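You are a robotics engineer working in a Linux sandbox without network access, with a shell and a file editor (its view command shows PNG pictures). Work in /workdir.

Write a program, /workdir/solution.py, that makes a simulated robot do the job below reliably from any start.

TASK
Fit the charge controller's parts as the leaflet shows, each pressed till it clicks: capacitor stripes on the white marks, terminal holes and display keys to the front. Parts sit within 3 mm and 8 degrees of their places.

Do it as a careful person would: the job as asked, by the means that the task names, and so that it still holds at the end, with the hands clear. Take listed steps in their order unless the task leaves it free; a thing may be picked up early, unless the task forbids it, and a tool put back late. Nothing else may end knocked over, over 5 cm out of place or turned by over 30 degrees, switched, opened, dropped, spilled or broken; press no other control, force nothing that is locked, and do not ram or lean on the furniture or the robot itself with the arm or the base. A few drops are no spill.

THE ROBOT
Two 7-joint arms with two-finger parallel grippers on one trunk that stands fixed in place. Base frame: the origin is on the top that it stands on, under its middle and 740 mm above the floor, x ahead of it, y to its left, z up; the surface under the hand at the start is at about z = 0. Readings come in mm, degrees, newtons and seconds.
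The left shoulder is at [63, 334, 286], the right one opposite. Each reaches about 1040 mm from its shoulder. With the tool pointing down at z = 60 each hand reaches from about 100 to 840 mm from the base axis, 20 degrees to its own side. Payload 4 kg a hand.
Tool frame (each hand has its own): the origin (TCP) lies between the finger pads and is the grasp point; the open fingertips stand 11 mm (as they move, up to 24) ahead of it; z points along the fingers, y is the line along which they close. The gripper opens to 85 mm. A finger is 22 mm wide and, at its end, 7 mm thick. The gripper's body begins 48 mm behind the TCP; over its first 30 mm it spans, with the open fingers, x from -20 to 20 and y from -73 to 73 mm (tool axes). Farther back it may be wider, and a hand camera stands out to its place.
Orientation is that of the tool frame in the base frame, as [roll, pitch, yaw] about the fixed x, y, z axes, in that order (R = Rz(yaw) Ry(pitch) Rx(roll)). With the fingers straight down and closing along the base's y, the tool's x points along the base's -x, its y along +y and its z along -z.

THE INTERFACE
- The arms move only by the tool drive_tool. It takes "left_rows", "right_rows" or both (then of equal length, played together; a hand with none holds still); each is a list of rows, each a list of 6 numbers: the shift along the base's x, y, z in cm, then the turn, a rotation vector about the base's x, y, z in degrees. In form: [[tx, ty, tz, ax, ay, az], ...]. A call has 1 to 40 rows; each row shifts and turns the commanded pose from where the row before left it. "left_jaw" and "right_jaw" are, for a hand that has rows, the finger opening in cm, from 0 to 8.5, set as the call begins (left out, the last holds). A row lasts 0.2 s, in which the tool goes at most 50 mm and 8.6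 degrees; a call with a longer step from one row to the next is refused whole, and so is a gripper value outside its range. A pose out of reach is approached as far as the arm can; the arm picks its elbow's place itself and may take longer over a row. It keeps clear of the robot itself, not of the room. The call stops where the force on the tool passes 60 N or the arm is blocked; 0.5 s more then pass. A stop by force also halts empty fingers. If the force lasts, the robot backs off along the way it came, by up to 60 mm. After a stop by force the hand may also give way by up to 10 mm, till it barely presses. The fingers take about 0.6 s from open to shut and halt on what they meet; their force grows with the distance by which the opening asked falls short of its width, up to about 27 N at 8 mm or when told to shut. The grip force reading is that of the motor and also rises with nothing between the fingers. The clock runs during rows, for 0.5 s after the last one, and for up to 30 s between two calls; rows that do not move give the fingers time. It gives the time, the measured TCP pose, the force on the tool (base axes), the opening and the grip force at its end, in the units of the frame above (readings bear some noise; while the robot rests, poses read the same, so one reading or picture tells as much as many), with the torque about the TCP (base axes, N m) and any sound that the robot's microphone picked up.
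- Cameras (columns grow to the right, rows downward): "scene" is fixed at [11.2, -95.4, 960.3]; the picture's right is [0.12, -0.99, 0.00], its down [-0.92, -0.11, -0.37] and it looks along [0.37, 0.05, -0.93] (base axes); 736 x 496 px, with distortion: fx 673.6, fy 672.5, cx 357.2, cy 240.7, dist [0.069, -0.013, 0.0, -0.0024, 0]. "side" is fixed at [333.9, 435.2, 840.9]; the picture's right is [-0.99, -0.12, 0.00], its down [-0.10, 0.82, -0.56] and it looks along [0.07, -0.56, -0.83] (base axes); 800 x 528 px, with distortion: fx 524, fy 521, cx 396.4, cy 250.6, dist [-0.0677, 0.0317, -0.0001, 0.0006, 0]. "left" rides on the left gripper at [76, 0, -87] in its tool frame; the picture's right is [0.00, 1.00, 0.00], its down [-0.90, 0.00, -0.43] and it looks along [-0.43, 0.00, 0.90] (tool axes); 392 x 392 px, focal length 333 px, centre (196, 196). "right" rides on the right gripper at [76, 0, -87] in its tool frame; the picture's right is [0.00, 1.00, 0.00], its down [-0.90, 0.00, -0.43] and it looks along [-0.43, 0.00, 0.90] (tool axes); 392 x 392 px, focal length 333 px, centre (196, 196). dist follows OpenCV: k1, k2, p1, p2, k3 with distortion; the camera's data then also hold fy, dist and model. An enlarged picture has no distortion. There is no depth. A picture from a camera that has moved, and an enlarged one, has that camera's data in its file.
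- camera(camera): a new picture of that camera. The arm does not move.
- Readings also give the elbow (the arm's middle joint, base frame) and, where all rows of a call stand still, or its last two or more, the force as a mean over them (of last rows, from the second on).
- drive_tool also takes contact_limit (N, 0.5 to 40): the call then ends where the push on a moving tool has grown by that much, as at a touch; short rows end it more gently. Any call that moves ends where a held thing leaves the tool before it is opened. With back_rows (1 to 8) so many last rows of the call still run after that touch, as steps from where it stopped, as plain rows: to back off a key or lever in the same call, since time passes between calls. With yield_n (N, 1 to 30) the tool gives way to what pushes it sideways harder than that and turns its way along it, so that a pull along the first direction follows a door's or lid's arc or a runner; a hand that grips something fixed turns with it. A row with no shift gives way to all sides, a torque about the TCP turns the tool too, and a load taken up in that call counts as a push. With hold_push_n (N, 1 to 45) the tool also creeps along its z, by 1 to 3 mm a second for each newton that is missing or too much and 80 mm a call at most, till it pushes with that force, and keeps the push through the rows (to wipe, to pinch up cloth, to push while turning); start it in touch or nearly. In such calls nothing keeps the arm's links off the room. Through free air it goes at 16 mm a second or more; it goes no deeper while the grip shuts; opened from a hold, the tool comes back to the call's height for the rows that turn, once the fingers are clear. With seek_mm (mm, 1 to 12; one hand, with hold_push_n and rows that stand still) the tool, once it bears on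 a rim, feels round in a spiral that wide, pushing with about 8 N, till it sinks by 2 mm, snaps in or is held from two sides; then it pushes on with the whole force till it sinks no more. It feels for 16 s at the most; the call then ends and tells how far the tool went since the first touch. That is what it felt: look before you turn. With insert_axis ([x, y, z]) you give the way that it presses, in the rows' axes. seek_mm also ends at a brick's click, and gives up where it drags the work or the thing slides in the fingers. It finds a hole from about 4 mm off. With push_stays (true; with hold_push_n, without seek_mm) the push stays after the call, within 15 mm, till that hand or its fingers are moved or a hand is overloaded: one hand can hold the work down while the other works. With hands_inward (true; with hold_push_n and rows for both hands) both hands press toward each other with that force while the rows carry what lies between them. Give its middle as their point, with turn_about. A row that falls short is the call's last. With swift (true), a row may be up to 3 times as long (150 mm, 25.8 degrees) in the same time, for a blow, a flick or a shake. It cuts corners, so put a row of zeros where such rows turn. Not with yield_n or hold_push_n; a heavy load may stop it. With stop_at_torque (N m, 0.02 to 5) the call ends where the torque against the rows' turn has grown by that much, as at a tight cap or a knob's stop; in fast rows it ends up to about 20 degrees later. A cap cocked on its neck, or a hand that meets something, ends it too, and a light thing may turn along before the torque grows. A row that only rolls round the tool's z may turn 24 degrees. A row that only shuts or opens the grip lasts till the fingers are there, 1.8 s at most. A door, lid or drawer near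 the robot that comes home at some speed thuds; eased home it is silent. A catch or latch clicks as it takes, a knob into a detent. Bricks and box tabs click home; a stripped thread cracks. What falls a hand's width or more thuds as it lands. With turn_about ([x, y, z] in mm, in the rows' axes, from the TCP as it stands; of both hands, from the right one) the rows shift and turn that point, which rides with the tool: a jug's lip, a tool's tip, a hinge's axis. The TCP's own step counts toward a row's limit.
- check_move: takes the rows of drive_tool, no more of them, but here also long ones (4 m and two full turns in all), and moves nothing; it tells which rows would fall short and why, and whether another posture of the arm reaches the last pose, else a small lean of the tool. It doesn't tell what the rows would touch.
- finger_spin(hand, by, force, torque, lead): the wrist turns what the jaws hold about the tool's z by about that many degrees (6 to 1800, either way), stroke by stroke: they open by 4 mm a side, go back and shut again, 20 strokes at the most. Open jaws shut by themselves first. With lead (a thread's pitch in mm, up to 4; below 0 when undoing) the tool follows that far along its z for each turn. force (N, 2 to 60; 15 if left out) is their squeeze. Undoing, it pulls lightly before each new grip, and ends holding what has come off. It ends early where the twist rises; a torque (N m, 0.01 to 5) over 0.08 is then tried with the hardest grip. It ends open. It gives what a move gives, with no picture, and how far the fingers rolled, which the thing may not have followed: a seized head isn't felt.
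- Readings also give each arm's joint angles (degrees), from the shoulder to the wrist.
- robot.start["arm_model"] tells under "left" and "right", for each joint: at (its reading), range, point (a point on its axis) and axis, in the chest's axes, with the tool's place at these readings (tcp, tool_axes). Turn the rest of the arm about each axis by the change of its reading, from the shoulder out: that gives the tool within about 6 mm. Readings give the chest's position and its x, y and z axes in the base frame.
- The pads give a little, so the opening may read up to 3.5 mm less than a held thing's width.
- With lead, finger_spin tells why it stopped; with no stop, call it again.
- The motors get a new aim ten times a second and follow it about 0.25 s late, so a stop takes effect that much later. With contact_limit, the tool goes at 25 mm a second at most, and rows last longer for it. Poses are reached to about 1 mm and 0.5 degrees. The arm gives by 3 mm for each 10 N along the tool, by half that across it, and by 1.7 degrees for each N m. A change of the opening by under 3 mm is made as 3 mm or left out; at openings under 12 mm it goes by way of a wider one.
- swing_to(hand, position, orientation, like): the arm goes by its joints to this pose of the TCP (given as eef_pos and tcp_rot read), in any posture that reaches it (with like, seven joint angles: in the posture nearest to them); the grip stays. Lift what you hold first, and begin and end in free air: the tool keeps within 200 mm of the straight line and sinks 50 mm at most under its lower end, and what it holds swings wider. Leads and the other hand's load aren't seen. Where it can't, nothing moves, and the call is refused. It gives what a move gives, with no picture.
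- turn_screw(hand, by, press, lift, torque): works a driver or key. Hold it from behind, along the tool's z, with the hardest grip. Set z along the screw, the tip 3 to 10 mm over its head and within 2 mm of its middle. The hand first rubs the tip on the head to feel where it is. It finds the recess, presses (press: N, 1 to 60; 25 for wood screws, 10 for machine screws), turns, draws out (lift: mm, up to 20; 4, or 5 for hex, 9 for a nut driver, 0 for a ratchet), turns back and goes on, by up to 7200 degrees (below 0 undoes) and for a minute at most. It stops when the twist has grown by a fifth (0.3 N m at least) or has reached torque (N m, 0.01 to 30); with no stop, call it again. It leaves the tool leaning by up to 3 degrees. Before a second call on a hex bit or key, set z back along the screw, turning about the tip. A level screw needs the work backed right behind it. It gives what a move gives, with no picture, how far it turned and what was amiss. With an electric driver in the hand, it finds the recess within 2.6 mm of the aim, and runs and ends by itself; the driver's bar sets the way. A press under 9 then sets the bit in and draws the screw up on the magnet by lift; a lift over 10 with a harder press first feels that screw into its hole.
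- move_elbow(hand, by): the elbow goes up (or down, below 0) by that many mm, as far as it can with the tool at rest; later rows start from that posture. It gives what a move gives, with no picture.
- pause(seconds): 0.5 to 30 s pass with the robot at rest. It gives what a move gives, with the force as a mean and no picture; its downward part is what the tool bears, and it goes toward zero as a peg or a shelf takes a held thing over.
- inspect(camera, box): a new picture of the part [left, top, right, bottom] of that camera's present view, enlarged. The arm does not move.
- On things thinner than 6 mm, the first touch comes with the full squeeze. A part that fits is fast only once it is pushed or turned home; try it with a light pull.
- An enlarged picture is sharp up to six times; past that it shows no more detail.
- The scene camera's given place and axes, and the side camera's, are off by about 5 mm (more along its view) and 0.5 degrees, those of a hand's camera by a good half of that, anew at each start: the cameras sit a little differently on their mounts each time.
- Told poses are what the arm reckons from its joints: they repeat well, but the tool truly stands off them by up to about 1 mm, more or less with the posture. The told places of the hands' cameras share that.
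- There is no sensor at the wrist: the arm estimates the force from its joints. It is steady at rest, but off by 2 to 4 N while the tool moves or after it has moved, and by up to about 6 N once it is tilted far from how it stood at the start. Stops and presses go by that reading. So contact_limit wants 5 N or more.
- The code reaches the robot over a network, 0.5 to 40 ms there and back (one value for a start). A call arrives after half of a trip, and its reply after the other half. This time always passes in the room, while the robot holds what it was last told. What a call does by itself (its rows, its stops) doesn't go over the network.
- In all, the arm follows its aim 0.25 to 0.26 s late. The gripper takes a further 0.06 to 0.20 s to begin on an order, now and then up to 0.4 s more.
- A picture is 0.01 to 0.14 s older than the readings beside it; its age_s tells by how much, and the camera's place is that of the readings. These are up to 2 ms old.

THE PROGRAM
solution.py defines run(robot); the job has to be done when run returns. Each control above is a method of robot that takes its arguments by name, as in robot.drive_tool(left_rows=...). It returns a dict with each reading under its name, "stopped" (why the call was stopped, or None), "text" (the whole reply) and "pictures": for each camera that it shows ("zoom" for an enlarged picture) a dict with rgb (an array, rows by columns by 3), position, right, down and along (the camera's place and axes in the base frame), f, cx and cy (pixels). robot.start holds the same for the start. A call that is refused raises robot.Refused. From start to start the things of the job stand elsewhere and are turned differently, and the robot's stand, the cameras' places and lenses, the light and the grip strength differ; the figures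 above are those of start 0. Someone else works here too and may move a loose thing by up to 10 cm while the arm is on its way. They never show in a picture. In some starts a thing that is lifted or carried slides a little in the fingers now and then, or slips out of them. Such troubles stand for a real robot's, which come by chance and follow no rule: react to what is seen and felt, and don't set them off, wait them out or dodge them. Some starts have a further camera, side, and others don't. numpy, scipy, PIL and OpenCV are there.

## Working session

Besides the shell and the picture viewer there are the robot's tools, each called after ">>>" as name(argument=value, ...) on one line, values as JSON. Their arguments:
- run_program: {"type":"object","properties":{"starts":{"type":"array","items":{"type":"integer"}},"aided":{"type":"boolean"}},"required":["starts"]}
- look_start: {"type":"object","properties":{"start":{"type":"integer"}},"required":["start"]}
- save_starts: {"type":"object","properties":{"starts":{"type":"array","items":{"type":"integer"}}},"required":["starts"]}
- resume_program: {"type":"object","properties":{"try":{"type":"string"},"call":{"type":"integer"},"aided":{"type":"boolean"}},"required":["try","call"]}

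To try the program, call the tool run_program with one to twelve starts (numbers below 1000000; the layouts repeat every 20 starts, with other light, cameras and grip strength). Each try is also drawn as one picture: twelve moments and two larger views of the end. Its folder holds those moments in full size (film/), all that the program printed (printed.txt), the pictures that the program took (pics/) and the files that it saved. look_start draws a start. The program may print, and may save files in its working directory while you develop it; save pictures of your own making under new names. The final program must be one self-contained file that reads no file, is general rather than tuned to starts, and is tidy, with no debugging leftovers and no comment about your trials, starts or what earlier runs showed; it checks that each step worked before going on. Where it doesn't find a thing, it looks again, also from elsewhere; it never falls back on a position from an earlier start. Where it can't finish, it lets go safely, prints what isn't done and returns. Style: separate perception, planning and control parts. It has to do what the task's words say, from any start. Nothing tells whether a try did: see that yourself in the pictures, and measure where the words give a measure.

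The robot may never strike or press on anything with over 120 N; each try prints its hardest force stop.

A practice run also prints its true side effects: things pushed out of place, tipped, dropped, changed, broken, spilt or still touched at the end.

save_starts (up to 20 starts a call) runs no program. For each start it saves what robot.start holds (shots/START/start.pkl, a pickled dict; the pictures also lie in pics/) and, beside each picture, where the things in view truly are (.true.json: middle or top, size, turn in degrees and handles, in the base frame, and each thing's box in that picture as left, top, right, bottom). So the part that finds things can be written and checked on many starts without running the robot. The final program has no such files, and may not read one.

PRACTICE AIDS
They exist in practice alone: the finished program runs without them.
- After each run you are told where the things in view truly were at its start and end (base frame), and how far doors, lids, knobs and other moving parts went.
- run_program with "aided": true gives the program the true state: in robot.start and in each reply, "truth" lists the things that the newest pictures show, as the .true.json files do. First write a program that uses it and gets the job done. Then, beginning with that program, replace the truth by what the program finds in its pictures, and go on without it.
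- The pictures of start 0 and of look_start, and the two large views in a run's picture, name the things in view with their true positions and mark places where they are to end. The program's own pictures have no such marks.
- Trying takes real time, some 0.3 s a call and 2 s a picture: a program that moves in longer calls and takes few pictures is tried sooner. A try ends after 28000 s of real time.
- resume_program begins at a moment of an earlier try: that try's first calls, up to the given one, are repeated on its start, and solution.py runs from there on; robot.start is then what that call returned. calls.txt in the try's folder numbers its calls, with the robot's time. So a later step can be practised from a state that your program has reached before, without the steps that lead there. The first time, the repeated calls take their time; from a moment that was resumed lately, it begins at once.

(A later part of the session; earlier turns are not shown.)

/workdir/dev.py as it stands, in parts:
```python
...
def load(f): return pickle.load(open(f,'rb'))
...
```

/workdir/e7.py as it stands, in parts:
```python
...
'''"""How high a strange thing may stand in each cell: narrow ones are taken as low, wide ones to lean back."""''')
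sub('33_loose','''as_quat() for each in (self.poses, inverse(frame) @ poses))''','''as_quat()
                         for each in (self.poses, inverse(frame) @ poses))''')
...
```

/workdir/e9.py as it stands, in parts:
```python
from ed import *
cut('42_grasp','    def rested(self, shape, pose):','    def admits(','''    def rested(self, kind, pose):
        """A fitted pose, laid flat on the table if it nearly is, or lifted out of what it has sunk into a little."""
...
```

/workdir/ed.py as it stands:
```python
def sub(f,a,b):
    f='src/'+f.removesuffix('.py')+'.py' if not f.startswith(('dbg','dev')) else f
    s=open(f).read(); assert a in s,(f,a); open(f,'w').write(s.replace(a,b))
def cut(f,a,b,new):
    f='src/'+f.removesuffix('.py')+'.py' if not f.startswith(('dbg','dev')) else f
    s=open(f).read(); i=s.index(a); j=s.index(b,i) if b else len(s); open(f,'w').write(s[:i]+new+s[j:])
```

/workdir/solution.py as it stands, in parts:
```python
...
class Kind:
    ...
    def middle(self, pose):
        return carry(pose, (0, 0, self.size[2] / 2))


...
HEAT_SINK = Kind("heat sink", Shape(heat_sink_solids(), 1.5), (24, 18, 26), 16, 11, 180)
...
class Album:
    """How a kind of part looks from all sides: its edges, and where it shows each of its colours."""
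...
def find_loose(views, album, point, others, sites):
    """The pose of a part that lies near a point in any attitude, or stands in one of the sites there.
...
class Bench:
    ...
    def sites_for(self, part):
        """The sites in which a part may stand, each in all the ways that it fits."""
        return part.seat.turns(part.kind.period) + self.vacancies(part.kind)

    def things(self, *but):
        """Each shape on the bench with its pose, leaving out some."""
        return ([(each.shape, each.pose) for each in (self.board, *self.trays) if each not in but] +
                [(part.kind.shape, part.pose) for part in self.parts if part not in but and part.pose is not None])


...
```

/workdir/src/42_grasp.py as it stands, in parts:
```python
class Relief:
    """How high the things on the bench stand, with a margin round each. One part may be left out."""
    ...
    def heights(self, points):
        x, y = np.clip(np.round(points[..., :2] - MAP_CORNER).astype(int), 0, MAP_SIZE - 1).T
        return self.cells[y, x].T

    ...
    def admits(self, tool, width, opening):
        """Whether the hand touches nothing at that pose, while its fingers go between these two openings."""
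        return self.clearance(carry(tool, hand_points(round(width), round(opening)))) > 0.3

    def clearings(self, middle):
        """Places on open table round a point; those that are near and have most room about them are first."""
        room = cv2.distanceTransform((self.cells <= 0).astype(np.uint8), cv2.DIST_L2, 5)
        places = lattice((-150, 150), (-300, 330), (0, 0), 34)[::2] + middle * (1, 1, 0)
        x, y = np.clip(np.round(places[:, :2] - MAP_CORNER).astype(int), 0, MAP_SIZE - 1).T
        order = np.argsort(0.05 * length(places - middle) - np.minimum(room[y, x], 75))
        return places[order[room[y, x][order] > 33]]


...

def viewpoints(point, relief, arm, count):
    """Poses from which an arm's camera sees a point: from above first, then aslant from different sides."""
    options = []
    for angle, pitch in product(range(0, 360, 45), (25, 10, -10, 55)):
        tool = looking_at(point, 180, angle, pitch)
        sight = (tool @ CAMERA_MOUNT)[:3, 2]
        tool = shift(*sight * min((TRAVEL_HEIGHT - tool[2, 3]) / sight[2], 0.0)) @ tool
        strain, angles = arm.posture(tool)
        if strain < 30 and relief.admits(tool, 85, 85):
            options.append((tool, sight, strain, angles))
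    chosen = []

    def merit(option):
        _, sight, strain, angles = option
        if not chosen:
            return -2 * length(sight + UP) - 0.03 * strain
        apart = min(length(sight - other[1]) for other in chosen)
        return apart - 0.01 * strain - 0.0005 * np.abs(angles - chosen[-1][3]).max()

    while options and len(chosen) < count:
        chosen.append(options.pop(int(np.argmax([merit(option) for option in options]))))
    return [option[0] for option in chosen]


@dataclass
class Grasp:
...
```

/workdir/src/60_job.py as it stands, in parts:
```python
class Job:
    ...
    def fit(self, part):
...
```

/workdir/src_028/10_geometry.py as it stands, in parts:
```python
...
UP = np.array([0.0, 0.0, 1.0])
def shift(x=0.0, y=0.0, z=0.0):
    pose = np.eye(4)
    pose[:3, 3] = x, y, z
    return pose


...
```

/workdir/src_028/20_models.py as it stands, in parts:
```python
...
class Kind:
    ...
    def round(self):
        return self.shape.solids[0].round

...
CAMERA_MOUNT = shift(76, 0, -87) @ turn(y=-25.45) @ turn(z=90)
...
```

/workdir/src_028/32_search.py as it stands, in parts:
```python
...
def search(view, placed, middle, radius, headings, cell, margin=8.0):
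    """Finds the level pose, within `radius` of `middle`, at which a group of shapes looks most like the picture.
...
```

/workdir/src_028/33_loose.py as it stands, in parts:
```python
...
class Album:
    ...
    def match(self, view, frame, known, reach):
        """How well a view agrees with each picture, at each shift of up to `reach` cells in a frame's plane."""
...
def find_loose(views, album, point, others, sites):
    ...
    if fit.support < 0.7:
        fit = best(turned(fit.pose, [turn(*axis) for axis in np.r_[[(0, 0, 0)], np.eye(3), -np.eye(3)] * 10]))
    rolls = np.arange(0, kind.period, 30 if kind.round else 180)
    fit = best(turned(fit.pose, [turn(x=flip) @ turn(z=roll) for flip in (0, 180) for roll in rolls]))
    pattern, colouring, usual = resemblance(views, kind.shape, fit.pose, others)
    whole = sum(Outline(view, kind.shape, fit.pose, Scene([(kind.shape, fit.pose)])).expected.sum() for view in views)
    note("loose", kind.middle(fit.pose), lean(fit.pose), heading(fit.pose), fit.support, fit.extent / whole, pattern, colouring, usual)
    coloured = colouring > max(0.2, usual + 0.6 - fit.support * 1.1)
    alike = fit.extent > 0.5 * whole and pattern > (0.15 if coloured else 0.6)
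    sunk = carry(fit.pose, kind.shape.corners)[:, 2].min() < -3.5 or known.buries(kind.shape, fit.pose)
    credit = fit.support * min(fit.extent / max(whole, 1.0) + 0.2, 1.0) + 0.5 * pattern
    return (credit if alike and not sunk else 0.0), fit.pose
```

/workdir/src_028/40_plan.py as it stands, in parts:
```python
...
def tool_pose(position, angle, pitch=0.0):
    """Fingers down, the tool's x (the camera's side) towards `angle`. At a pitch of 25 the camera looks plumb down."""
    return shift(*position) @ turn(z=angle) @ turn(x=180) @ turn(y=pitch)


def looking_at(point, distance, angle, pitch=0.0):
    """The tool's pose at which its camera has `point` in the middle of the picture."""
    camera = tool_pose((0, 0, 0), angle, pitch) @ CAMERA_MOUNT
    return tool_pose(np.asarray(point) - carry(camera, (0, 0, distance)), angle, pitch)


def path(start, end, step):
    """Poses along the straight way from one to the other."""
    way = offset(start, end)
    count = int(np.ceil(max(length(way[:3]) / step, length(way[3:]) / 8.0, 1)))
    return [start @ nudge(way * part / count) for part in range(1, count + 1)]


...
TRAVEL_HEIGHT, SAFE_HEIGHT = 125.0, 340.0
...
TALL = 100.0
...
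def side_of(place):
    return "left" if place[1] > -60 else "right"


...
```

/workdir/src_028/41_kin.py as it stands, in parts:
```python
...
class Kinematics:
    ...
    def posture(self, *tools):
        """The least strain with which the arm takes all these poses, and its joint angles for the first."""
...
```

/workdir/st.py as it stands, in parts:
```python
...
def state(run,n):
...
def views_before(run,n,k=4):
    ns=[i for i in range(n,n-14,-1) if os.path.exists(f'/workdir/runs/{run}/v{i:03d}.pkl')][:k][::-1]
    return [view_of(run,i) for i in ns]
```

View /workdir/pics/a.png

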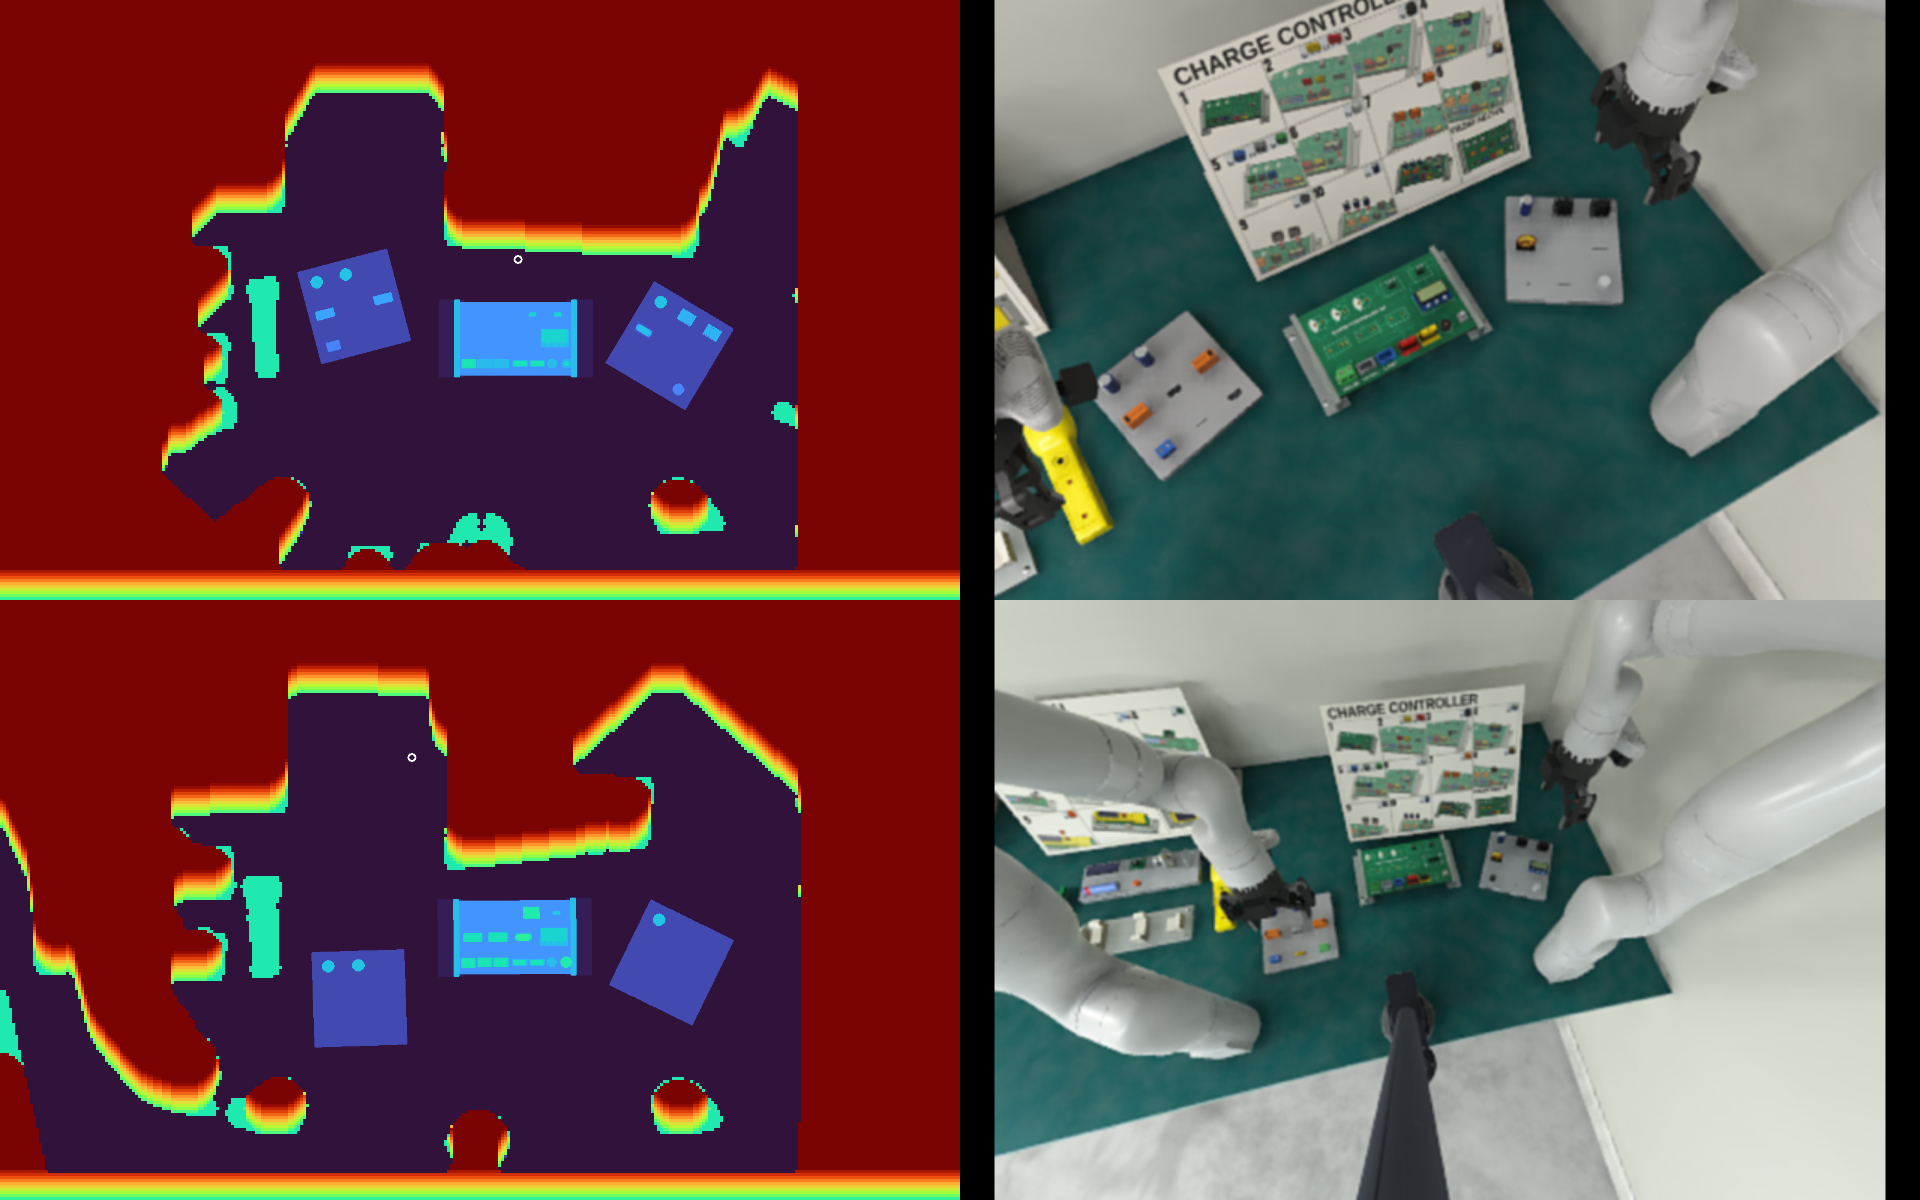

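```bash
cd /workdir && export OMP_NUM_THREADS=1 OPENBLAS_NUM_THREADS=1 && cat > q7.py <<'EOF'
import glob,re,pickle,os,numpy as np
rows=[]
for f in sorted(glob.glob('runs/0[23]*_start*/log.txt')):
    d=os.path.dirname(f)
    if int(d[5:8])<22: continue
    name=None
    for l in open(f):
        m=re.match(r'   #(\d+)',l)
        if m: n=int(m[1]); continue
        if l.startswith('====='): name=l[6:].strip()
        if l.startswith('loose'):
            pt=np.array(re.search(r'\[(.*?)\]',l)[1].split(),float); v=[float(x) for x in l.split(']')[1].split()]
            if len(v)<7 or v[2]<0.5: continue
            if v[4]>0.3 and v[5]>max(.2,v[6]+.6-v[2]*1.1): rows.append(None); continue
            p=f'{d}/v{n:03d}.pkl'
            if not os.path.exists(p): continue
            T=pickle.load(open(p,'rb'))['truth'] or []
            ds=[np.linalg.norm(np.array(next(t[k] for k in t if k.startswith('middle')))-pt) for t in T if t['name']==name]
            rows.append((d[5:],n,name[:10],round(min(ds+[999])),*v[2:]))
print(sum(r is None for r in rows),'plain accepted')
R=[r for r in rows if r]
for r in sorted(R,key=lambda r:-r[4])[:46]: print(*r)
EOF
python q7.py; python - <<'EOF'
import pickle
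for n in(242,249,272,279):
    m=pickle.load(open(f'/workdir/runs/032_start144/v{n}.pkl','rb')); print(n,[{k:v for k,v in t.items() if 'box' not in k} for t in m['truth'] if 'grey' in t['name']])
EOF
```

```text
242 [{'name': 'grey terminal block', 'centre': [260.0, -17.0, 10.0], 'size': [20.0, 13.0, 22.0], 'yaw': 113.0, 'tilt': 90, 'foot_top_z': [0.0, 20.0]}]Traceback (most recent call last):
  File "/workdir/q7.py", line 18, in <module>
    ds=[np.linalg.norm(np.array(next(t[k] for k in t if k.startswith('middle')))-pt) for t in T if t['name']==name]
                                ~~~~^^^^^^^^^^^^^^^^^^^^^^^^^^^^^^^^^^^^^^^^^^^
StopIteration
Traceback (most recent call last):
  File "<stdin>", line 3, in <module>
FileNotFoundError: [Errno 2] No such file or directory: '/workdir/runs/032_start144/v249.pkl'
```

```bash
cd /workdir && export OMP_NUM_THREADS=1 OPENBLAS_NUM_THREADS=1 && sed -i "s/np.array(next(t\[k\] for k in t if k.startswith('middle')))/np.array(t['centre'])/" q7.py && python q7.py; python - <<'EOF'
import pickle,os
for n in range(243,285):
    f=f'/workdir/runs/032_start144/v{n}.pkl'
    if os.path.exists(f):
        m=pickle.load(open(f,'rb')); r=[(t['centre'],t['yaw']) for t in m['truth'] if 'grey' in t['name']]
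        if r and n in(245,246,247,248,272,275,276,277,278,279,284): print(n,r)
EOF
awk '/#243 /,/#251 /' runs/032_start144/log.txt | sed 's/{.head pan.*//' | cut -c1-130 | grep -E "above|^at |#24[89]|#250"
```

```text
717 plain accepted
025_start119 652 capacitor 1 0.87 1.0 0.29 0.59 0.1
029_start106 587 heat sink 1 0.86 1.01 0.29 0.77 0.2
032_start149 475 heat sink 1 0.83 1.0 0.3 0.55 0.25
022_start85 201 grey termi 4 0.82 0.82 0.28 0.74 0.56
032_start145 902 heat sink 0 0.82 1.02 0.2 0.5 0.13
022_start86 437 heat sink 1 0.8 1.02 0.24 0.75 0.23
022_start85 272 grey termi 4 0.78 0.82 0.29 0.73 0.55
025_start112 388 heat sink 1 0.78 1.02 0.27 0.82 0.34
032_start121 1598 heat sink 1 0.78 1.0 0.15 0.71 0.27
029_start122 555 heat sink 1 0.77 1.0 0.23 0.59 0.24
032_start121 589 heat sink 0 0.77 1.01 0.14 0.71 0.26
022_start85 236 grey termi 4 0.76 0.82 0.29 0.73 0.55
032_start121 1306 heat sink 1 0.76 1.0 0.15 0.71 0.27
029_start125 611 heat sink 2 0.75 1.0 0.29 0.77 0.33
032_start121 1296 heat sink 1 0.74 1.02 0.15 0.71 0.27
032_start121 579 heat sink 0 0.73 0.99 0.13 0.71 0.27
032_start121 886 heat sink 0 0.73 1.02 0.12 0.71 0.27
032_start121 1627 heat sink 1 0.73 1.0 0.17 0.71 0.28
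025_start106 774 grey termi 149 0.7 0.63 -0.08 0.66 0.83
029_start124 235 yellow fus 90 0.7 0.94 0.1 0.49 0.55
032_start121 896 heat sink 1 0.7 0.97 0.12 0.71 0.28
025_start106 1383 grey termi 288 0.69 0.07 0.0 0.0 0.0
023_start94 1216 heat sink 2 0.68 0.99 0.24 0.77 0.21
029_start130 745 heat sink 1 0.67 0.94 0.27 0.82 0.31
032_start143 623 capacitor 2 0.65 0.86 0.28 0.62 0.14
023_start98 592 heat sink 1 0.61 0.99 0.27 0.84 0.26
025_start106 736 grey termi 122 0.61 0.73 -0.05 0.63 0.62
032_start148 63 red fuse 37 0.61 0.9 0.11 0.4 0.44
025_start106 1122 grey termi 5 0.6 0.97 0.69 0.79 0.92
025_start106 160 red fuse 28 0.58 0.82 -0.01 0.45 0.51
025_start106 869 grey termi 121 0.58 0.76 0.06 0.48 0.79
032_start144 760 grey termi 82 0.58 0.76 0.04 0.6 0.8
025_start106 754 grey termi 4 0.57 0.8 0.66 0.75 0.9
032_start146 221 grey termi 58 0.56 0.84 -0.05 0.6 0.76
025_start106 840 grey termi 197 0.53 0.92 0.03 0.65 0.78
025_start106 1487 grey termi 679 0.53 1.0 0.14 0.47 0.05
032_start144 940 grey termi 107 0.53 0.77 0.06 0.69 0.54
025_start106 983 grey termi 4 0.52 0.84 0.66 0.78 0.91
032_start127 582 heat sink 65 0.52 0.93 0.07 0.1 0.64
022_start84 583 heat sink 79 0.51 1.0 0.06 0.11 0.63
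025_start106 1424 grey termi 570 0.5 1.0 0.02 0.36 0.08
032_start145 85 yellow fus 20 0.5 1.0 0.07 0.34 0.38
245 [([260.0, -17.0, 10.0], 113.0)]
248 [([260.0, -17.0, 10.0], 113.0)]
272 [([266.0, -16.0, 10.0], 121.0)]
275 [([266.0, -16.0, 10.0], 121.0)]
278 [([266.0, -16.0, 10.0], 121.0)]
above [ 0.06 -0.32  0.08 -1.04 -0.    0.  ] 0.72
   #248 inspect left aim-cam [-0.49  0.24  0.26  0.02  0.1   0.01] bias [-0.9  -0.61 -0.44]
at [ 0.29  0.09  0.12 -0.1   0.    0.  ] 0.81
   #249 561.0 l [246.7, -21.0, 27.3] [-180.0, 5.0, 27.1] F[1.9, 0.9, -0.1] op 0.0/32.6 E115.9 {'left_jaw': 0.0}  
   #250 562.5 l [246.7, -21.0, 27.3] [-180.0, 5.0, 27.1] F[1.9, 0.9, -0.3] op 32.9/0.0 E115.9 {'left_jaw': 3.301388175594132}  
```

```bash
cd /workdir && export OMP_NUM_THREADS=1 OPENBLAS_NUM_THREADS=1 && cp -r src src_032 && cat > e10.py <<'EOF'
from ed import *
sub('33_loose','''    alike = fit.extent > 0.5 * whole and pattern > (0.15 if coloured else 0.6)
''','''    distinct = fit.support > 0.6 and colouring > usual + 0.3
    alike = fit.extent > 0.5 * whole and (distinct or pattern > (0.15 if coloured else 0.6))
''')
sub('42_grasp','''    def clearings(self, middle):''','''    def is_roomy(self, tool):
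        """Whether the open hand touches nothing at that pose, and has room to spare for turning about there."""
        turns = [tool_pose(tool[:3, 3] - 20 * UP, angle) for angle in range(0, 360, 45)]
        return all(self.admits(each, 85, 85) for each in (tool, *turns))

    def clearings(self, middle):''')
sub('42_grasp','''        tool = shift(*sight * min((TRAVEL_HEIGHT - tool[2, 3]) / sight[2], 0.0)) @ tool
        strain, angles = arm.posture(tool)
        if strain < 30 and relief.admits(tool, 85, 85):
            options.append((tool, sight, strain, angles))
''','''        farther = (shift(*sight * min((TRAVEL_HEIGHT + rise - tool[2, 3]) / sight[2], 0.0)) @ tool
                   for rise in (0, 50, 100))
        for tool in islice(filter(relief.is_roomy, farther), 1):
            strain, angles = arm.posture(tool)
            if strain < 30:
                options.append((tool, sight, strain, angles))
''')
sub('42_grasp','''        tool = looking_at(point, 180, angle, pitch)
        sight = (tool @ CAMERA_MOUNT)[:3, 2]
        farther = (shift(*sight * min((TRAVEL_HEIGHT + rise - tool[2, 3]) / sight[2], 0.0)) @ tool
                   for rise in (0, 50, 100))
        for tool in islice(filter(relief.is_roomy, farther), 1):
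            strain, angles = arm.posture(tool)
            if strain < 30:
                options.append((tool, sight, strain, angles))
''','''        near = looking_at(point, 180, angle, pitch)
        sight = (near @ CAMERA_MOUNT)[:3, 2]
        backs = np.minimum((TRAVEL_HEIGHT + np.array([0, 50, 100]) - near[2, 3]) / sight[2], 0.0)
        tool = next(filter(relief.is_roomy, (shift(*sight * back) @ near for back in backs)), None)
        strain, angles = (np.inf, None) if tool is None else arm.posture(tool)
        if strain < 30:
            options.append((tool, sight, strain, angles))
''')
EOF
python e10.py && cat > q8.py <<'EOF'
exec(open('st.py').read())
new=viewpoints
old_src=open('src_032/42_grasp.py').read(); i=old_src.index('def viewpoints'); exec(old_src[i:old_src.index('@dataclass',i)].replace('def viewpoints','def old'))
for run,n in(('032_start144',825),('032_start121',1276)):
    b,K,m=state(run,n); r=Relief(b); print(run)
    for x in(540,470,430,340,250,170):
        row=[]
        for y in(300,200,90,-50,-200,-320,-420):
            p=np.array([x,y,8.]); k=K[side_of(p)]
            if r.heights(p)>=TALL: row.append('   tall    '); continue
            a,c=old(p,r,k,4),new(p,r,k,4); same=len(a)==len(c) and all(np.allclose(u,v) for u,v in zip(a,c))
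            row.append(f'{len(a)}>{len(c)} {"same" if same else str(int(max([t[2,3] for t in c]+[0]))):>4}   ')
        print(x,*row)
t=time.time(); new(np.array([340,-200,8.]),r,K['right'],4); print(time.time()-t)
EOF
timeout 500 python q8.py
```

```text
032_start144
540 4>4  125    4>4 same    4>4  225       tall        tall        tall     2>4  225   
470 4>4  225    4>4 same    4>4  175    4>4  225    4>4  225    4>4  225    4>4  225   
430 4>4  175    4>4 same    4>4  125    4>4 same    4>4  175    4>4  175    4>4  125   
340 4>4 same    4>4 same    4>4 same    4>4 same    4>4 same    4>4 same    4>4 same   
250 4>4 same    4>4 same    4>4 same    4>4 same    4>4 same    4>4 same    4>4 same   
170 3>4  175    4>4 same    4>4 same    4>4 same    4>4 same    2>4  225    3>3 same   
032_start121
540 4>4  125    4>4 same    4>4  225       tall        tall     4>4  225    4>4 same   
470 4>4  175    4>4 same    4>4  225    4>4  225    4>4  225    4>4  225    4>4 same   
430 4>4  225    4>4 same    4>4  175    4>4  125    4>4  175    4>4 same    4>4 same   
340 4>4 same    4>4 same    4>4 same    4>4 same    4>4 same    4>4 same    4>4 same   
250 4>4 same    4>4 same    4>4 same    4>4 same    4>4 same    4>4 same    4>4 same   
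170 3>4  175    4>4 same    4>4 same    4>4 same    4>4 same    3>4  175    3>3 same   
0.07682466506958008
```

```bash
cd /workdir && export OMP_NUM_THREADS=1 OPENBLAS_NUM_THREADS=1 && cat > q9.py <<'EOF'
exec(open('st.py').read())
run='032_start121'; al=Album(HEAT_SINK)
for n in(579,886):
    b,K,m=state(run,n); p=b.parts[12]
    credit,pose=find_loose(views_before(run,n),al,np.array([323,-388,25.]),b.things(),b.sites_for(p)); print(n,round(credit,2),HEAT_SINK.middle(pose))
EOF
python q9.py; cat src/*.py dbg.py inj.py > solution.py; echo "RATE=0.2" >> solution.py; python -c "import ast;ast.parse(open('solution.py').read())"
```

```text
579 0.79 [ 323.14 -388.17   25.07]
886 0.79 [ 323.05 -388.35   25.23]
```

>>> run_program(starts=[151,153,154,156,160,164], aided=true)

```text
start 151: the program ran to its end; ended at 2034 s after 939 calls; force stops 0; side effects: none; picture: runs/033_start151/film.png
truly, at the start (base frame, mm): red fuse middle [243.0, -298.0, 15.0], turned -86.0 degrees; yellow fuse middle [279.0, 194.0, 15.0], turned -105.0 degrees; buzzer middle [240.0, -248.0, 15.0], turned -86.0 degrees; display module middle [301.0, -345.0, 14.0], turned -86.0 degrees; green terminal block middle [266.0, 146.0, 15.0], turned 75.0 degrees; grey terminal block middle [332.0, 179.0, 15.0], turned -105.0 degrees; blue terminal block middle [293.0, 242.0, 15.0], turned -105.0 degrees; menu knob middle [246.0, -348.0, 20.0], turned -86.0 degrees; relay middle [346.0, 227.0, 21.0], turned -105.0 degrees; relay middle [319.0, 131.0, 21.0], turned 75.0 degrees; ring choke middle [295.0, -245.0, 24.0], turned -86.0 degrees; heat sink middle [353.0, -291.0, 25.0], turned -86.0 degrees; heat sink middle [356.0, -341.0, 25.0], turned -86.0 degrees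; capacitor middle [399.0, 213.0, 25.0], turned -105.0 degrees; capacitor middle [385.0, 165.0, 25.0], turned 75.0 degrees; capacitor middle [350.0, -241.0, 25.0], turned -86.0 degrees
truly, at the end (base frame, mm): red fuse middle [295.0, -66.0, 43.0], turned 90.0 degrees; yellow fuse middle [295.0, -94.0, 43.0], turned -90.0 degrees; buzzer middle [295.0, -118.0, 33.0], turned -96.0 degrees; display module middle [337.0, -123.0, 40.0], turned -90.0 degrees; green terminal block middle [295.0, 20.0, 43.0], turned -90.0 degrees; grey terminal block middle [295.0, -6.0, 43.0], turned -90.0 degrees; blue terminal block middle [295.0, -33.0, 43.0], turned -90.0 degrees; menu knob middle [295.0, -143.0, 48.0], turned -90.0 degrees; relay middle [337.0, 12.0, 39.0], turned -90.0 degrees; relay middle [337.0, -30.0, 39.0], turned -90.0 degrees; ring choke middle [337.0, -72.0, 42.0], turned -90.0 degrees; heat sink middle [377.0, -86.0, 43.0], turned -90.0 degrees; heat sink middle [377.0, -127.0, 43.0], turned -91.0 degrees; capacitor middle [377.0, 18.0, 43.0], turned -90.0 degrees; capacitor middle [377.0, -13.0, 43.0], turned -90.0 degrees; capacitor middle [377.0, -44.0, 43.0], turned -90.0 degrees
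inject red fuse [ 259. -218.  124.]
red fuse: it slipped out of the fingers
inject buzzer [ 273. -169.  124.]
buzzer: it slipped out of the fingers
inject grey terminal block [299.   6. 125.]
grey terminal block: it slipped out of the fingers
inject relay [346. 227.  71.]
relay: it slipped out of the fingers
inject capacitor [399. 211.  48.]
capacitor: it slipped out of the fingers
All parts are fitted.
clicked 16 rim 19 calls 925 refused 14

start 153: the program ran to its end; ended at 3219 s after 1062 calls; force stops 0; side effects: none; picture: runs/033_start153/film.png
truly, at the start (base frame, mm): red fuse middle [237.0, -277.0, 15.0], turned -129.0 degrees; yellow fuse middle [210.0, 147.0, 15.0], turned -83.0 degrees; buzzer middle [269.0, -238.0, 15.0], turned -129.0 degrees; display module middle [248.0, -350.0, 14.0], turned -129.0 degrees; green terminal block middle [216.0, 98.0, 15.0], turned 97.0 degrees; grey terminal block middle [264.0, 154.0, 15.0], turned -83.0 degrees; blue terminal block middle [203.0, 197.0, 15.0], turned -83.0 degrees; menu knob middle [206.0, -315.0, 20.0], turned -129.0 degrees; relay middle [258.0, 204.0, 21.0], turned -83.0 degrees; relay middle [270.0, 105.0, 21.0], turned 97.0 degrees; ring choke middle [311.0, -273.0, 24.0], turned -129.0 degrees; heat sink middle [322.0, -346.0, 25.0], turned -129.0 degrees; heat sink middle [291.0, -385.0, 25.0], turned -129.0 degrees; capacitor middle [312.0, 211.0, 25.0], turned -83.0 degrees; capacitor middle [319.0, 161.0, 25.0], turned 97.0 degrees; capacitor middle [354.0, -308.0, 25.0], turned -129.0 degrees
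truly, at the end (base frame, mm): red fuse middle [276.0, -78.0, 10.0], turned -22.0 degrees; yellow fuse middle [210.0, 147.0, 15.0], turned -83.0 degrees; buzzer middle [269.0, -238.0, 15.0], turned -129.0 degrees; display module middle [248.0, -350.0, 14.0], turned -129.0 degrees; green terminal block middle [216.0, 98.0, 15.0], turned 97.0 degrees; grey terminal block middle [264.0, 154.0, 15.0], turned -83.0 degrees; blue terminal block middle [203.0, 197.0, 15.0], turned -83.0 degrees; menu knob middle [206.0, -315.0, 20.0], turned -129.0 degrees; relay middle [258.0, 204.0, 21.0], turned -83.0 degrees; relay middle [270.0, 105.0, 21.0], turned 97.0 degrees; ring choke middle [311.0, -273.0, 24.0], turned -129.0 degrees; heat sink middle [322.0, -346.0, 25.0], turned -129.0 degrees; heat sink middle [291.0, -385.0, 25.0], turned -129.0 degrees; capacitor middle [312.0, 211.0, 25.0], turned -83.0 degrees; capacitor middle [319.0, 161.0, 25.0], turned 97.0 degrees; capacitor middle [354.0, -308.0, 25.0], turned -129.0 degrees
inject red fuse [296. -58. 125.]
red fuse: it slipped out of the fingers
red fuse: it is not in its place
Stopped: it is nowhere to be seen.
Not fitted: red fuse, yellow fuse, buzzer, display module, green terminal block, grey terminal block, blue terminal block, menu knob, relay, relay, ring choke, heat sink, heat sink, capacitor, capacitor, capacitor.
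clicked 0 rim 0 calls 1062 refused 0

start 154: the program ran to its end; ended at 3106 s after 1509 calls; force stops 0; side effects: pressed on wallx- with the arm or base; picture: runs/033_start154/film.png
truly, at the start (base frame, mm): red fuse middle [244.0, -304.0, 15.0], turned -88.0 degrees; yellow fuse middle [246.0, 169.0, 15.0], turned -54.0 degrees; buzzer middle [243.0, -254.0, 15.0], turned -88.0 degrees; display module middle [301.0, -352.0, 14.0], turned -88.0 degrees; green terminal block middle [275.0, 128.0, 15.0], turned 126.0 degrees; grey terminal block middle [290.0, 201.0, 15.0], turned -54.0 degrees; blue terminal block middle [216.0, 209.0, 15.0], turned -54.0 degrees; menu knob middle [246.0, -354.0, 20.0], turned -88.0 degrees; relay middle [261.0, 241.0, 21.0], turned -54.0 degrees; relay middle [320.0, 160.0, 21.0], turned 126.0 degrees; ring choke middle [297.0, -252.0, 24.0], turned -88.0 degrees; heat sink middle [354.0, -300.0, 25.0], turned -88.0 degrees; heat sink middle [356.0, -350.0, 25.0], turned -88.0 degrees; capacitor middle [305.0, 274.0, 25.0], turned -54.0 degrees; capacitor middle [335.0, 233.0, 25.0], turned 126.0 degrees; capacitor middle [352.0, -250.0, 25.0], turned -88.0 degrees
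truly, at the end (base frame, mm): red fuse middle [295.0, -65.0, 43.0], turned 90.0 degrees; yellow fuse middle [295.0, -94.0, 43.0], turned -90.0 degrees; buzzer middle [295.0, -118.0, 33.0], turned -95.0 degrees; display module middle [337.0, -124.0, 40.0], turned -90.0 degrees; green terminal block middle [295.0, 21.0, 43.0], turned -90.0 degrees; grey terminal block middle [295.0, -6.0, 43.0], turned -90.0 degrees; blue terminal block middle [295.0, -33.0, 43.0], turned -90.0 degrees; menu knob middle [295.0, -142.0, 48.0], turned -90.0 degrees; relay middle [337.0, 13.0, 39.0], turned -90.0 degrees; relay middle [337.0, -29.0, 39.0], turned -90.0 degrees; ring choke middle [337.0, -71.0, 42.0], turned -90.0 degrees; heat sink middle [377.0, -85.0, 43.0], turned -90.0 degrees; heat sink middle [377.0, -127.0, 43.0], turned 90.0 degrees; capacitor middle [377.0, 19.0, 43.0], turned -90.0 degrees; capacitor middle [377.0, -12.0, 43.0], turned -90.0 degrees; capacitor middle [377.0, -43.0, 43.0], turned -90.0 degrees
ing, up to 61 N': ''}
689 {'the right upper arm leant on something, up to 88 N': ''}
690 {'the right upper arm leant on something, up to 62 N': ''}
691 {'the right upper arm leant on something, up to 95 N': ''}
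692 {'the right upper arm leant on something, up to 10 N': ''}
693 {'the right forearm leant on something, up to 88 N': ''}
694 {'the right forearm leant on something, up to 10 N': ''}
696 {'the right upper arm leant on something, up to 65 N': ''}
697 {'the right upper arm leant on something, up to 62 N': ''}
698 {'the right upper arm leant on something, up to 50 N': ''}
699 {'the right forearm leant on something, up to 81 N': ''}
700 {'the right forearm leant on something, up to 83 N': ''}
701 {'the right forearm leant on something, up to 62 N': ''}
702 {'the right forearm leant on something, up to 61 N': ''}
703 {'the right forearm leant on something, up to 59 N': ''}
704 {'the right forearm leant on something, up to 58 N': ''}
705 {'the right forearm leant on something, up to 54 N': ''}
706 {'the right forearm leant on something, up to 61 N': ''}
707 {'the right forearm leant on something, up to 59 N': ''}
708 {'the right forearm leant on something, up to 59 N': ''}
709 {'the right forearm leant on something, up to 63 N': ''}
710 {'the right forearm leant on something, up to 64 N': ''}
711 {'the right forearm leant on something, up to 62 N': ''}
712 {'the right forearm leant on something, up to 60 N': ''}
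713 {'the right forearm leant on something, up to 63 N': ''}
714 {'the right forearm leant on something, up to 62 N': ''}
715 {'the right forearm leant on something, up to 63 N': ''}
716 {'the right forearm leant on something, up to 65 N': ''}
buzzer: the arm finds no way there
717 {'the right forearm leant on something, up to 52 N': ''}
718 {'the right forearm leant on something, up to 50 N': ''}
inject display module [ 329. -180.  124.]
display module: it slipped out of the fingers
display module: the fingers did not get hold of it
display module: the fingers did not get hold of it
display module: the fingers did not get hold of it
display module: the fingers did not get hold of it
display module: the fingers did not get hold of it
inject green terminal block [277. 120. 125.]
green terminal block: it slipped out of the fingers
inject ring choke [ 298. -251.   48.]
ring choke: it slipped out of the fingers
inject heat sink [ 357. -351.  129.]
heat sink: it slipped out of the fingers
All parts are fitted.
clicked 16 rim 76 calls 1462 refused 47

start 156: the program ran to its end; ended at 2095 s after 912 calls; force stops 0; side effects: none; picture: runs/033_start156/film.png
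truly, at the start (base frame, mm): red fuse middle [289.0, -285.0, 15.0], turned -93.0 degrees; yellow fuse middle [235.0, 206.0, 15.0], turned -91.0 degrees; buzzer middle [292.0, -236.0, 15.0], turned -93.0 degrees; display module middle [341.0, -339.0, 14.0], turned -93.0 degrees; green terminal block middle [234.0, 156.0, 15.0], turned 89.0 degrees; grey terminal block middle [290.0, 205.0, 15.0], turned -91.0 degrees; blue terminal block middle [236.0, 256.0, 15.0], turned -91.0 degrees; menu knob middle [286.0, -335.0, 20.0], turned -93.0 degrees; relay middle [291.0, 255.0, 21.0], turned -91.0 degrees; relay middle [289.0, 155.0, 21.0], turned 89.0 degrees; ring choke middle [347.0, -239.0, 24.0], turned -93.0 degrees; heat sink middle [399.0, -292.0, 25.0], turned -93.0 degrees; heat sink middle [396.0, -342.0, 25.0], turned -93.0 degrees; capacitor middle [346.0, 255.0, 25.0], turned -91.0 degrees; capacitor middle [345.0, 205.0, 25.0], turned 89.0 degrees; capacitor middle [402.0, -242.0, 25.0], turned -93.0 degrees
truly, at the end (base frame, mm): red fuse middle [295.0, -66.0, 43.0], turned -90.0 degrees; yellow fuse middle [295.0, -94.0, 43.0], turned -90.0 degrees; buzzer middle [295.0, -118.0, 33.0], turned -90.0 degrees; display module middle [337.0, -123.0, 40.0], turned -90.0 degrees; green terminal block middle [295.0, 21.0, 43.0], turned -90.0 degrees; grey terminal block middle [295.0, -6.0, 43.0], turned -90.0 degrees; blue terminal block middle [295.0, -33.0, 43.0], turned -90.0 degrees; menu knob middle [295.0, -142.0, 48.0], turned 80.0 degrees; relay middle [337.0, 13.0, 39.0], turned -90.0 degrees; relay middle [337.0, -29.0, 39.0], turned -90.0 degrees; ring choke middle [337.0, -71.0, 42.0], turned -90.0 degrees; heat sink middle [377.0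, -85.0, 43.0], turned -90.0 degrees; heat sink middle [377.0, -127.0, 43.0], turned -90.0 degrees; capacitor middle [377.0, 19.0, 43.0], turned -91.0 degrees; capacitor middle [377.0, -12.0, 43.0], turned -90.0 degrees; capacitor middle [377.0, -43.0, 43.0], turned -90.0 degrees
yellow fuse: it slipped out of the fingers
yellow fuse: the fingers did not get hold of it
yellow fuse: the fingers did not get hold of it
inject menu knob [ 288. -332.  114.]
menu knob: it slipped out of the fingers
inject relay [291. 154.  76.]
relay: it slipped out of the fingers
inject capacitor [377.  18. 125.]
capacitor: it slipped out of the fingers
capacitor: it is not between the fingers
capacitor: it slipped out of the fingers
capacitor: it slipped out of the fingers
capacitor: it slipped out of the fingers
All parts are fitted.
clicked 16 rim 10 calls 910 refused 2

start 160: the program ran to its end; ended at 3055 s after 1069 calls; force stops 0; side effects: none; picture: runs/033_start160/film.png
truly, at the start (base frame, mm): red fuse middle [362.0, -282.0, 15.0], turned -90.0 degrees; yellow fuse middle [326.0, 175.0, 15.0], turned -81.0 degrees; buzzer middle [362.0, -232.0, 15.0], turned -90.0 degrees; display module middle [418.0, -331.0, 14.0], turned -90.0 degrees; green terminal block middle [333.0, 126.0, 15.0], turned 99.0 degrees; grey terminal block middle [380.0, 184.0, 15.0], turned -81.0 degrees; blue terminal block middle [318.0, 225.0, 15.0], turned -81.0 degrees; menu knob middle [363.0, -332.0, 20.0], turned -90.0 degrees; relay middle [372.0, 233.0, 21.0], turned -81.0 degrees; relay middle [387.0, 134.0, 21.0], turned 99.0 degrees; ring choke middle [417.0, -231.0, 24.0], turned -90.0 degrees; heat sink middle [472.0, -281.0, 25.0], turned -90.0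 degrees; heat sink middle [473.0, -331.0, 25.0], turned -90.0 degrees; capacitor middle [427.0, 241.0, 25.0], turned -81.0 degrees; capacitor middle [434.0, 192.0, 25.0], turned 99.0 degrees; capacitor middle [472.0, -231.0, 25.0], turned -90.0 degrees
truly, at the end (base frame, mm): red fuse middle [295.0, -65.0, 43.0], turned -90.0 degrees; yellow fuse middle [295.0, -94.0, 43.0], turned -90.0 degrees; buzzer middle [295.0, -118.0, 33.0], turned -90.0 degrees; display module middle [337.0, -123.0, 40.0], turned -90.0 degrees; green terminal block middle [295.0, 21.0, 43.0], turned -90.0 degrees; grey terminal block middle [295.0, -6.0, 43.0], turned -90.0 degrees; blue terminal block middle [295.0, -33.0, 43.0], turned -90.0 degrees; menu knob middle [295.0, -142.0, 48.0], turned -69.0 degrees; relay middle [337.0, 13.0, 39.0], turned -90.0 degrees; relay middle [109.0, 382.0, 7.0], turned 142.0 degrees; ring choke middle [417.0, -231.0, 24.0], turned -90.0 degrees; heat sink middle [472.0, -281.0, 25.0], turned -90.0 degrees; heat sink middle [473.0, -331.0, 25.0], turned -90.0 degrees; capacitor middle [427.0, 241.0, 25.0], turned -81.0 degrees; capacitor middle [434.0, 192.0, 25.0], turned 99.0 degrees; capacitor middle [472.0, -231.0, 25.0], turned -90.0 degrees
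relay: it slipped out of the fingers
inject relay [258.  58. 125.]
relay: it slipped out of the fingers
relay: it slipped out of the fingers
relay: it slipped out of the fingers
Stopped: it is nowhere to be seen.
Not fitted: relay, ring choke, heat sink, heat sink, capacitor, capacitor, capacitor.
clicked 9 rim 9 calls 1069 refused 0

start 164: the program ran to its end; ended at 1162 s after 593 calls; force stops 0; side effects: none; picture: runs/033_start164/film.png
truly, at the start (base frame, mm): red fuse middle [278.0, -289.0, 15.0], turned -121.0 degrees; yellow fuse middle [336.0, 197.0, 15.0], turned -75.0 degrees; buzzer middle [303.0, -246.0, 15.0], turned -121.0 degrees; display module middle [299.0, -360.0, 14.0], turned -121.0 degrees; green terminal block middle [349.0, 149.0, 15.0], turned 105.0 degrees; grey terminal block middle [389.0, 211.0, 15.0], turned -75.0 degrees; blue terminal block middle [323.0, 245.0, 15.0], turned -75.0 degrees; menu knob middle [252.0, -332.0, 20.0], turned -121.0 degrees; relay middle [377.0, 259.0, 21.0], turned -75.0 degrees; relay middle [402.0, 163.0, 21.0], turned 105.0 degrees; ring choke middle [351.0, -274.0, 24.0], turned -121.0 degrees; heat sink middle [372.0, -345.0, 25.0], turned -121.0 degrees; heat sink middle [347.0, -388.0, 25.0], turned -121.0 degrees; capacitor middle [430.0, 273.0, 25.0], turned -75.0 degrees; capacitor middle [442.0, 225.0, 25.0], turned 105.0 degrees; capacitor middle [398.0, -302.0, 25.0], turned -121.0 degrees
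truly, at the end (base frame, mm): red fuse middle [295.0, -65.0, 43.0], turned 90.0 degrees; yellow fuse middle [295.0, -94.0, 43.0], turned -90.0 degrees; buzzer middle [295.0, -118.0, 33.0], turned -90.0 degrees; display module middle [337.0, -123.0, 40.0], turned -90.0 degrees; green terminal block middle [295.0, 21.0, 43.0], turned -90.0 degrees; grey terminal block middle [295.0, -6.0, 43.0], turned -90.0 degrees; blue terminal block middle [295.0, -33.0, 43.0], turned -90.0 degrees; menu knob middle [295.0, -142.0, 48.0], turned -90.0 degrees; relay middle [337.0, 13.0, 39.0], turned -90.0 degrees; relay middle [337.0, -29.0, 39.0], turned -90.0 degrees; ring choke middle [337.0, -71.0, 42.0], turned -90.0 degrees; heat sink middle [377.0, -85.0, 43.0], turned -90.0 degrees; heat sink middle [377.0, -127.0, 43.0], turned -90.0 degrees; capacitor middle [377.0, 19.0, 43.0], turned -90.0 degrees; capacitor middle [377.0, -12.0, 43.0], turned -90.0 degrees; capacitor middle [377.0, -43.0, 43.0], turned -90.0 degrees
inject red fuse [ 284. -237.  125.]
red fuse: it slipped out of the fingers
red fuse: the fingers did not get hold of it
red fuse: it slipped out of the fingers
red fuse: it does not stand in its seat
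All parts are fitted.
clicked 16 rim 19 calls 593 refused 0
```

```bash
cd /workdir && cp keep_028.py solution.py && awk '/^   #/{n=$1; next} {print n, $0}' runs/033_start154/log.txt | awk '/===== buzzer/,/===== display/' | grep -E "plan|TROUBLE|INJECT|loose|feeler|REFUSED|OUTSIDE" | awk '/feeler/{printf " f%s", $3; next} /REFUSED/{printf " R"; next} /OUTSIDE/{printf " O"; next} {print ""; printf "%s", substr($0,1,90)}'; echo; n=$(grep -n "leant" runs/033_start154/log.txt | head -1 | cut -d: -f1); sed -n "$((n-16)),$((n+2))p" runs/033_start154/log.txt | sed 's/{.head pan.*//' | cut -c1-250 | sed 's/F\[[^]]*\]//'
```

```text
#234 plan board right 15.00 15.01 13.97 25.88 [ 295.68 -117.42   29.94]
#244 INJECT buzzer [ 272.01 -177.93  124.93]
#247 TROUBLE it slipped out of the fingers
#267 loose [ 263.18 -209.67    6.84] 92.05 -85.10 0.80 0.99 0.67 0.57 0.12
#271 plan None left 10.00 13.13 13.98 16.48 [492.28 208.45   6.87]
#310 loose [487.92 206.66   7.19] 91.43 124.57 0.79 1.00 0.65 0.50 0.15
#310 plan None left 30.00 60.00 13.97 25.76 [454.21 272.43   4.  ] R
#347 loose [454.86 272.62   9.45] 1.20 -58.92 0.95 1.00 0.76 0.47 0.15
#347 plan board left 0.00 0.01 13.98 26.00 [ 295.62 -117.65   30.  ] f0 f-10 f10 f0 f0 f0 f0 f0 f0 f0
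#438 TROUBLE the arm finds no way there
#467 loose [187.41 -59.47   9.7 ] 3.18 26.23 0.82 1.00 0.78 0.53 0.14
#469 plan right tray right 10.00 9.92 13.98 26.01 [ 243.62 -253.89   12.  ] f0 f-10 f10 f-20 f-30 f-40 f-50 f0 f0 f0 f0 f0 f0
#590 plan board right 20.00 20.00 13.98 26.00 [ 295.63 -117.64   30.03] f0 f-10 f10 f0 f0 f0 f0 f0 f0 f0 R R R R R R R R R R R R R R R R R R R R R R R R R R R R R R R R R R R R R R R R R R R R R R
#716 TROUBLE the arm finds no way there
#747 loose [193.61 -34.08   8.32] 55.75 60.28 0.80 0.99 0.50 0.51 0.14
#749 plan right tray right 30.00 25.75 14.00 25.99 [ 243.75 -253.97   12.01] f0 f-10
#776 plan board right 15.00 15.02 13.97 25.88 [ 295.55 -117.84   30.03] f0
   #674 1347.1 r [295.1, -120.9, 67.7] [-179.8, 19.9, -90.0]  op 13.7/39.0 E-410.1   
   #675 1348.2 r [295.5, -122.2, 70.4] [-179.8, 20.0, -90.0]  op 13.7/39.2 E-416.9   
   #676 camera right aim-cam [ 0.09  0.05 -0.13 -0.11 -0.02  0.01] bias [ 0.7   0.43 -0.88]
close board [ 0.05  0.11 -0.24  0.01  0.   -0.02] 0.93
CUR
   #677 inspect right aim-cam [-0.09  0.    0.03  0.    0.    0.  ] bias [ 0.72  0.46 -0.9 ]
hand [-0.    0.01  0.09 -0.    0.    0.  ] 0.54
feeler 0 (-2.2, 0)
   #678 1349.7 r [295.2, -124.3, 62.4] [-179.8, 19.9, -90.0]  op 13.7/39.0 E-404.9   
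   #679 1350.7 r [295.4, -124.4, 62.4] [-179.8, 19.9, -90.0]  op 13.7/39.0 E-404.9 {'contact_limit': 6} stopped in row 2 (right hand): the force on the tool changed by as much as was asked; the commanded pose now l 
touch [ 2.42  0.08  6.29  0.11 -0.11  0.01]
   #680 1352.0 r [295.3, -124.4, 62.4] [-179.6, 20.0, -89.8]  op 13.7/38.4 E-401.9 {'hold_push_n': 10}  
rim 10 6.30
   #681 1356.1 r [295.2, -124.4, 62.4] [-179.5, 20.0, -89.8]  op 13.7/38.6 E-401.2 {'hold_push_n': 11}  
rim 11 6.30
   #682 1357.4 r [296.1, -123.8, 122.7] [-180.0, 19.8, -90.0]  op 13.7/38.8 E-473.2   
   #683 1358.4 r [294.9, -122.8, 154.7] [-179.5, 19.6, -89.6]  op 13.7/38.6 E-490.9  stopped in row 3 (right hand): the arm was blocked (upper arm on something outside); the commanded pose is now {'the right upper arm leant on someth
REFUSED [ -35.3   39.4  -87.1  133.  -133.6  -37.1    8.7] [  5.82   7.39 -43.55 134.47 -56.8    3.88  18.68]
   #684 1359.5 r [288.7, -119.6, 161.7] [-179.4, 19.5, -88.0]  op 13.7/38.5 E-491.0 {'contact_limit': 15} stopped in row 1 (right hand): the arm was blocked (upper arm on something outside); the commanded pose is now {'the right uppe
```

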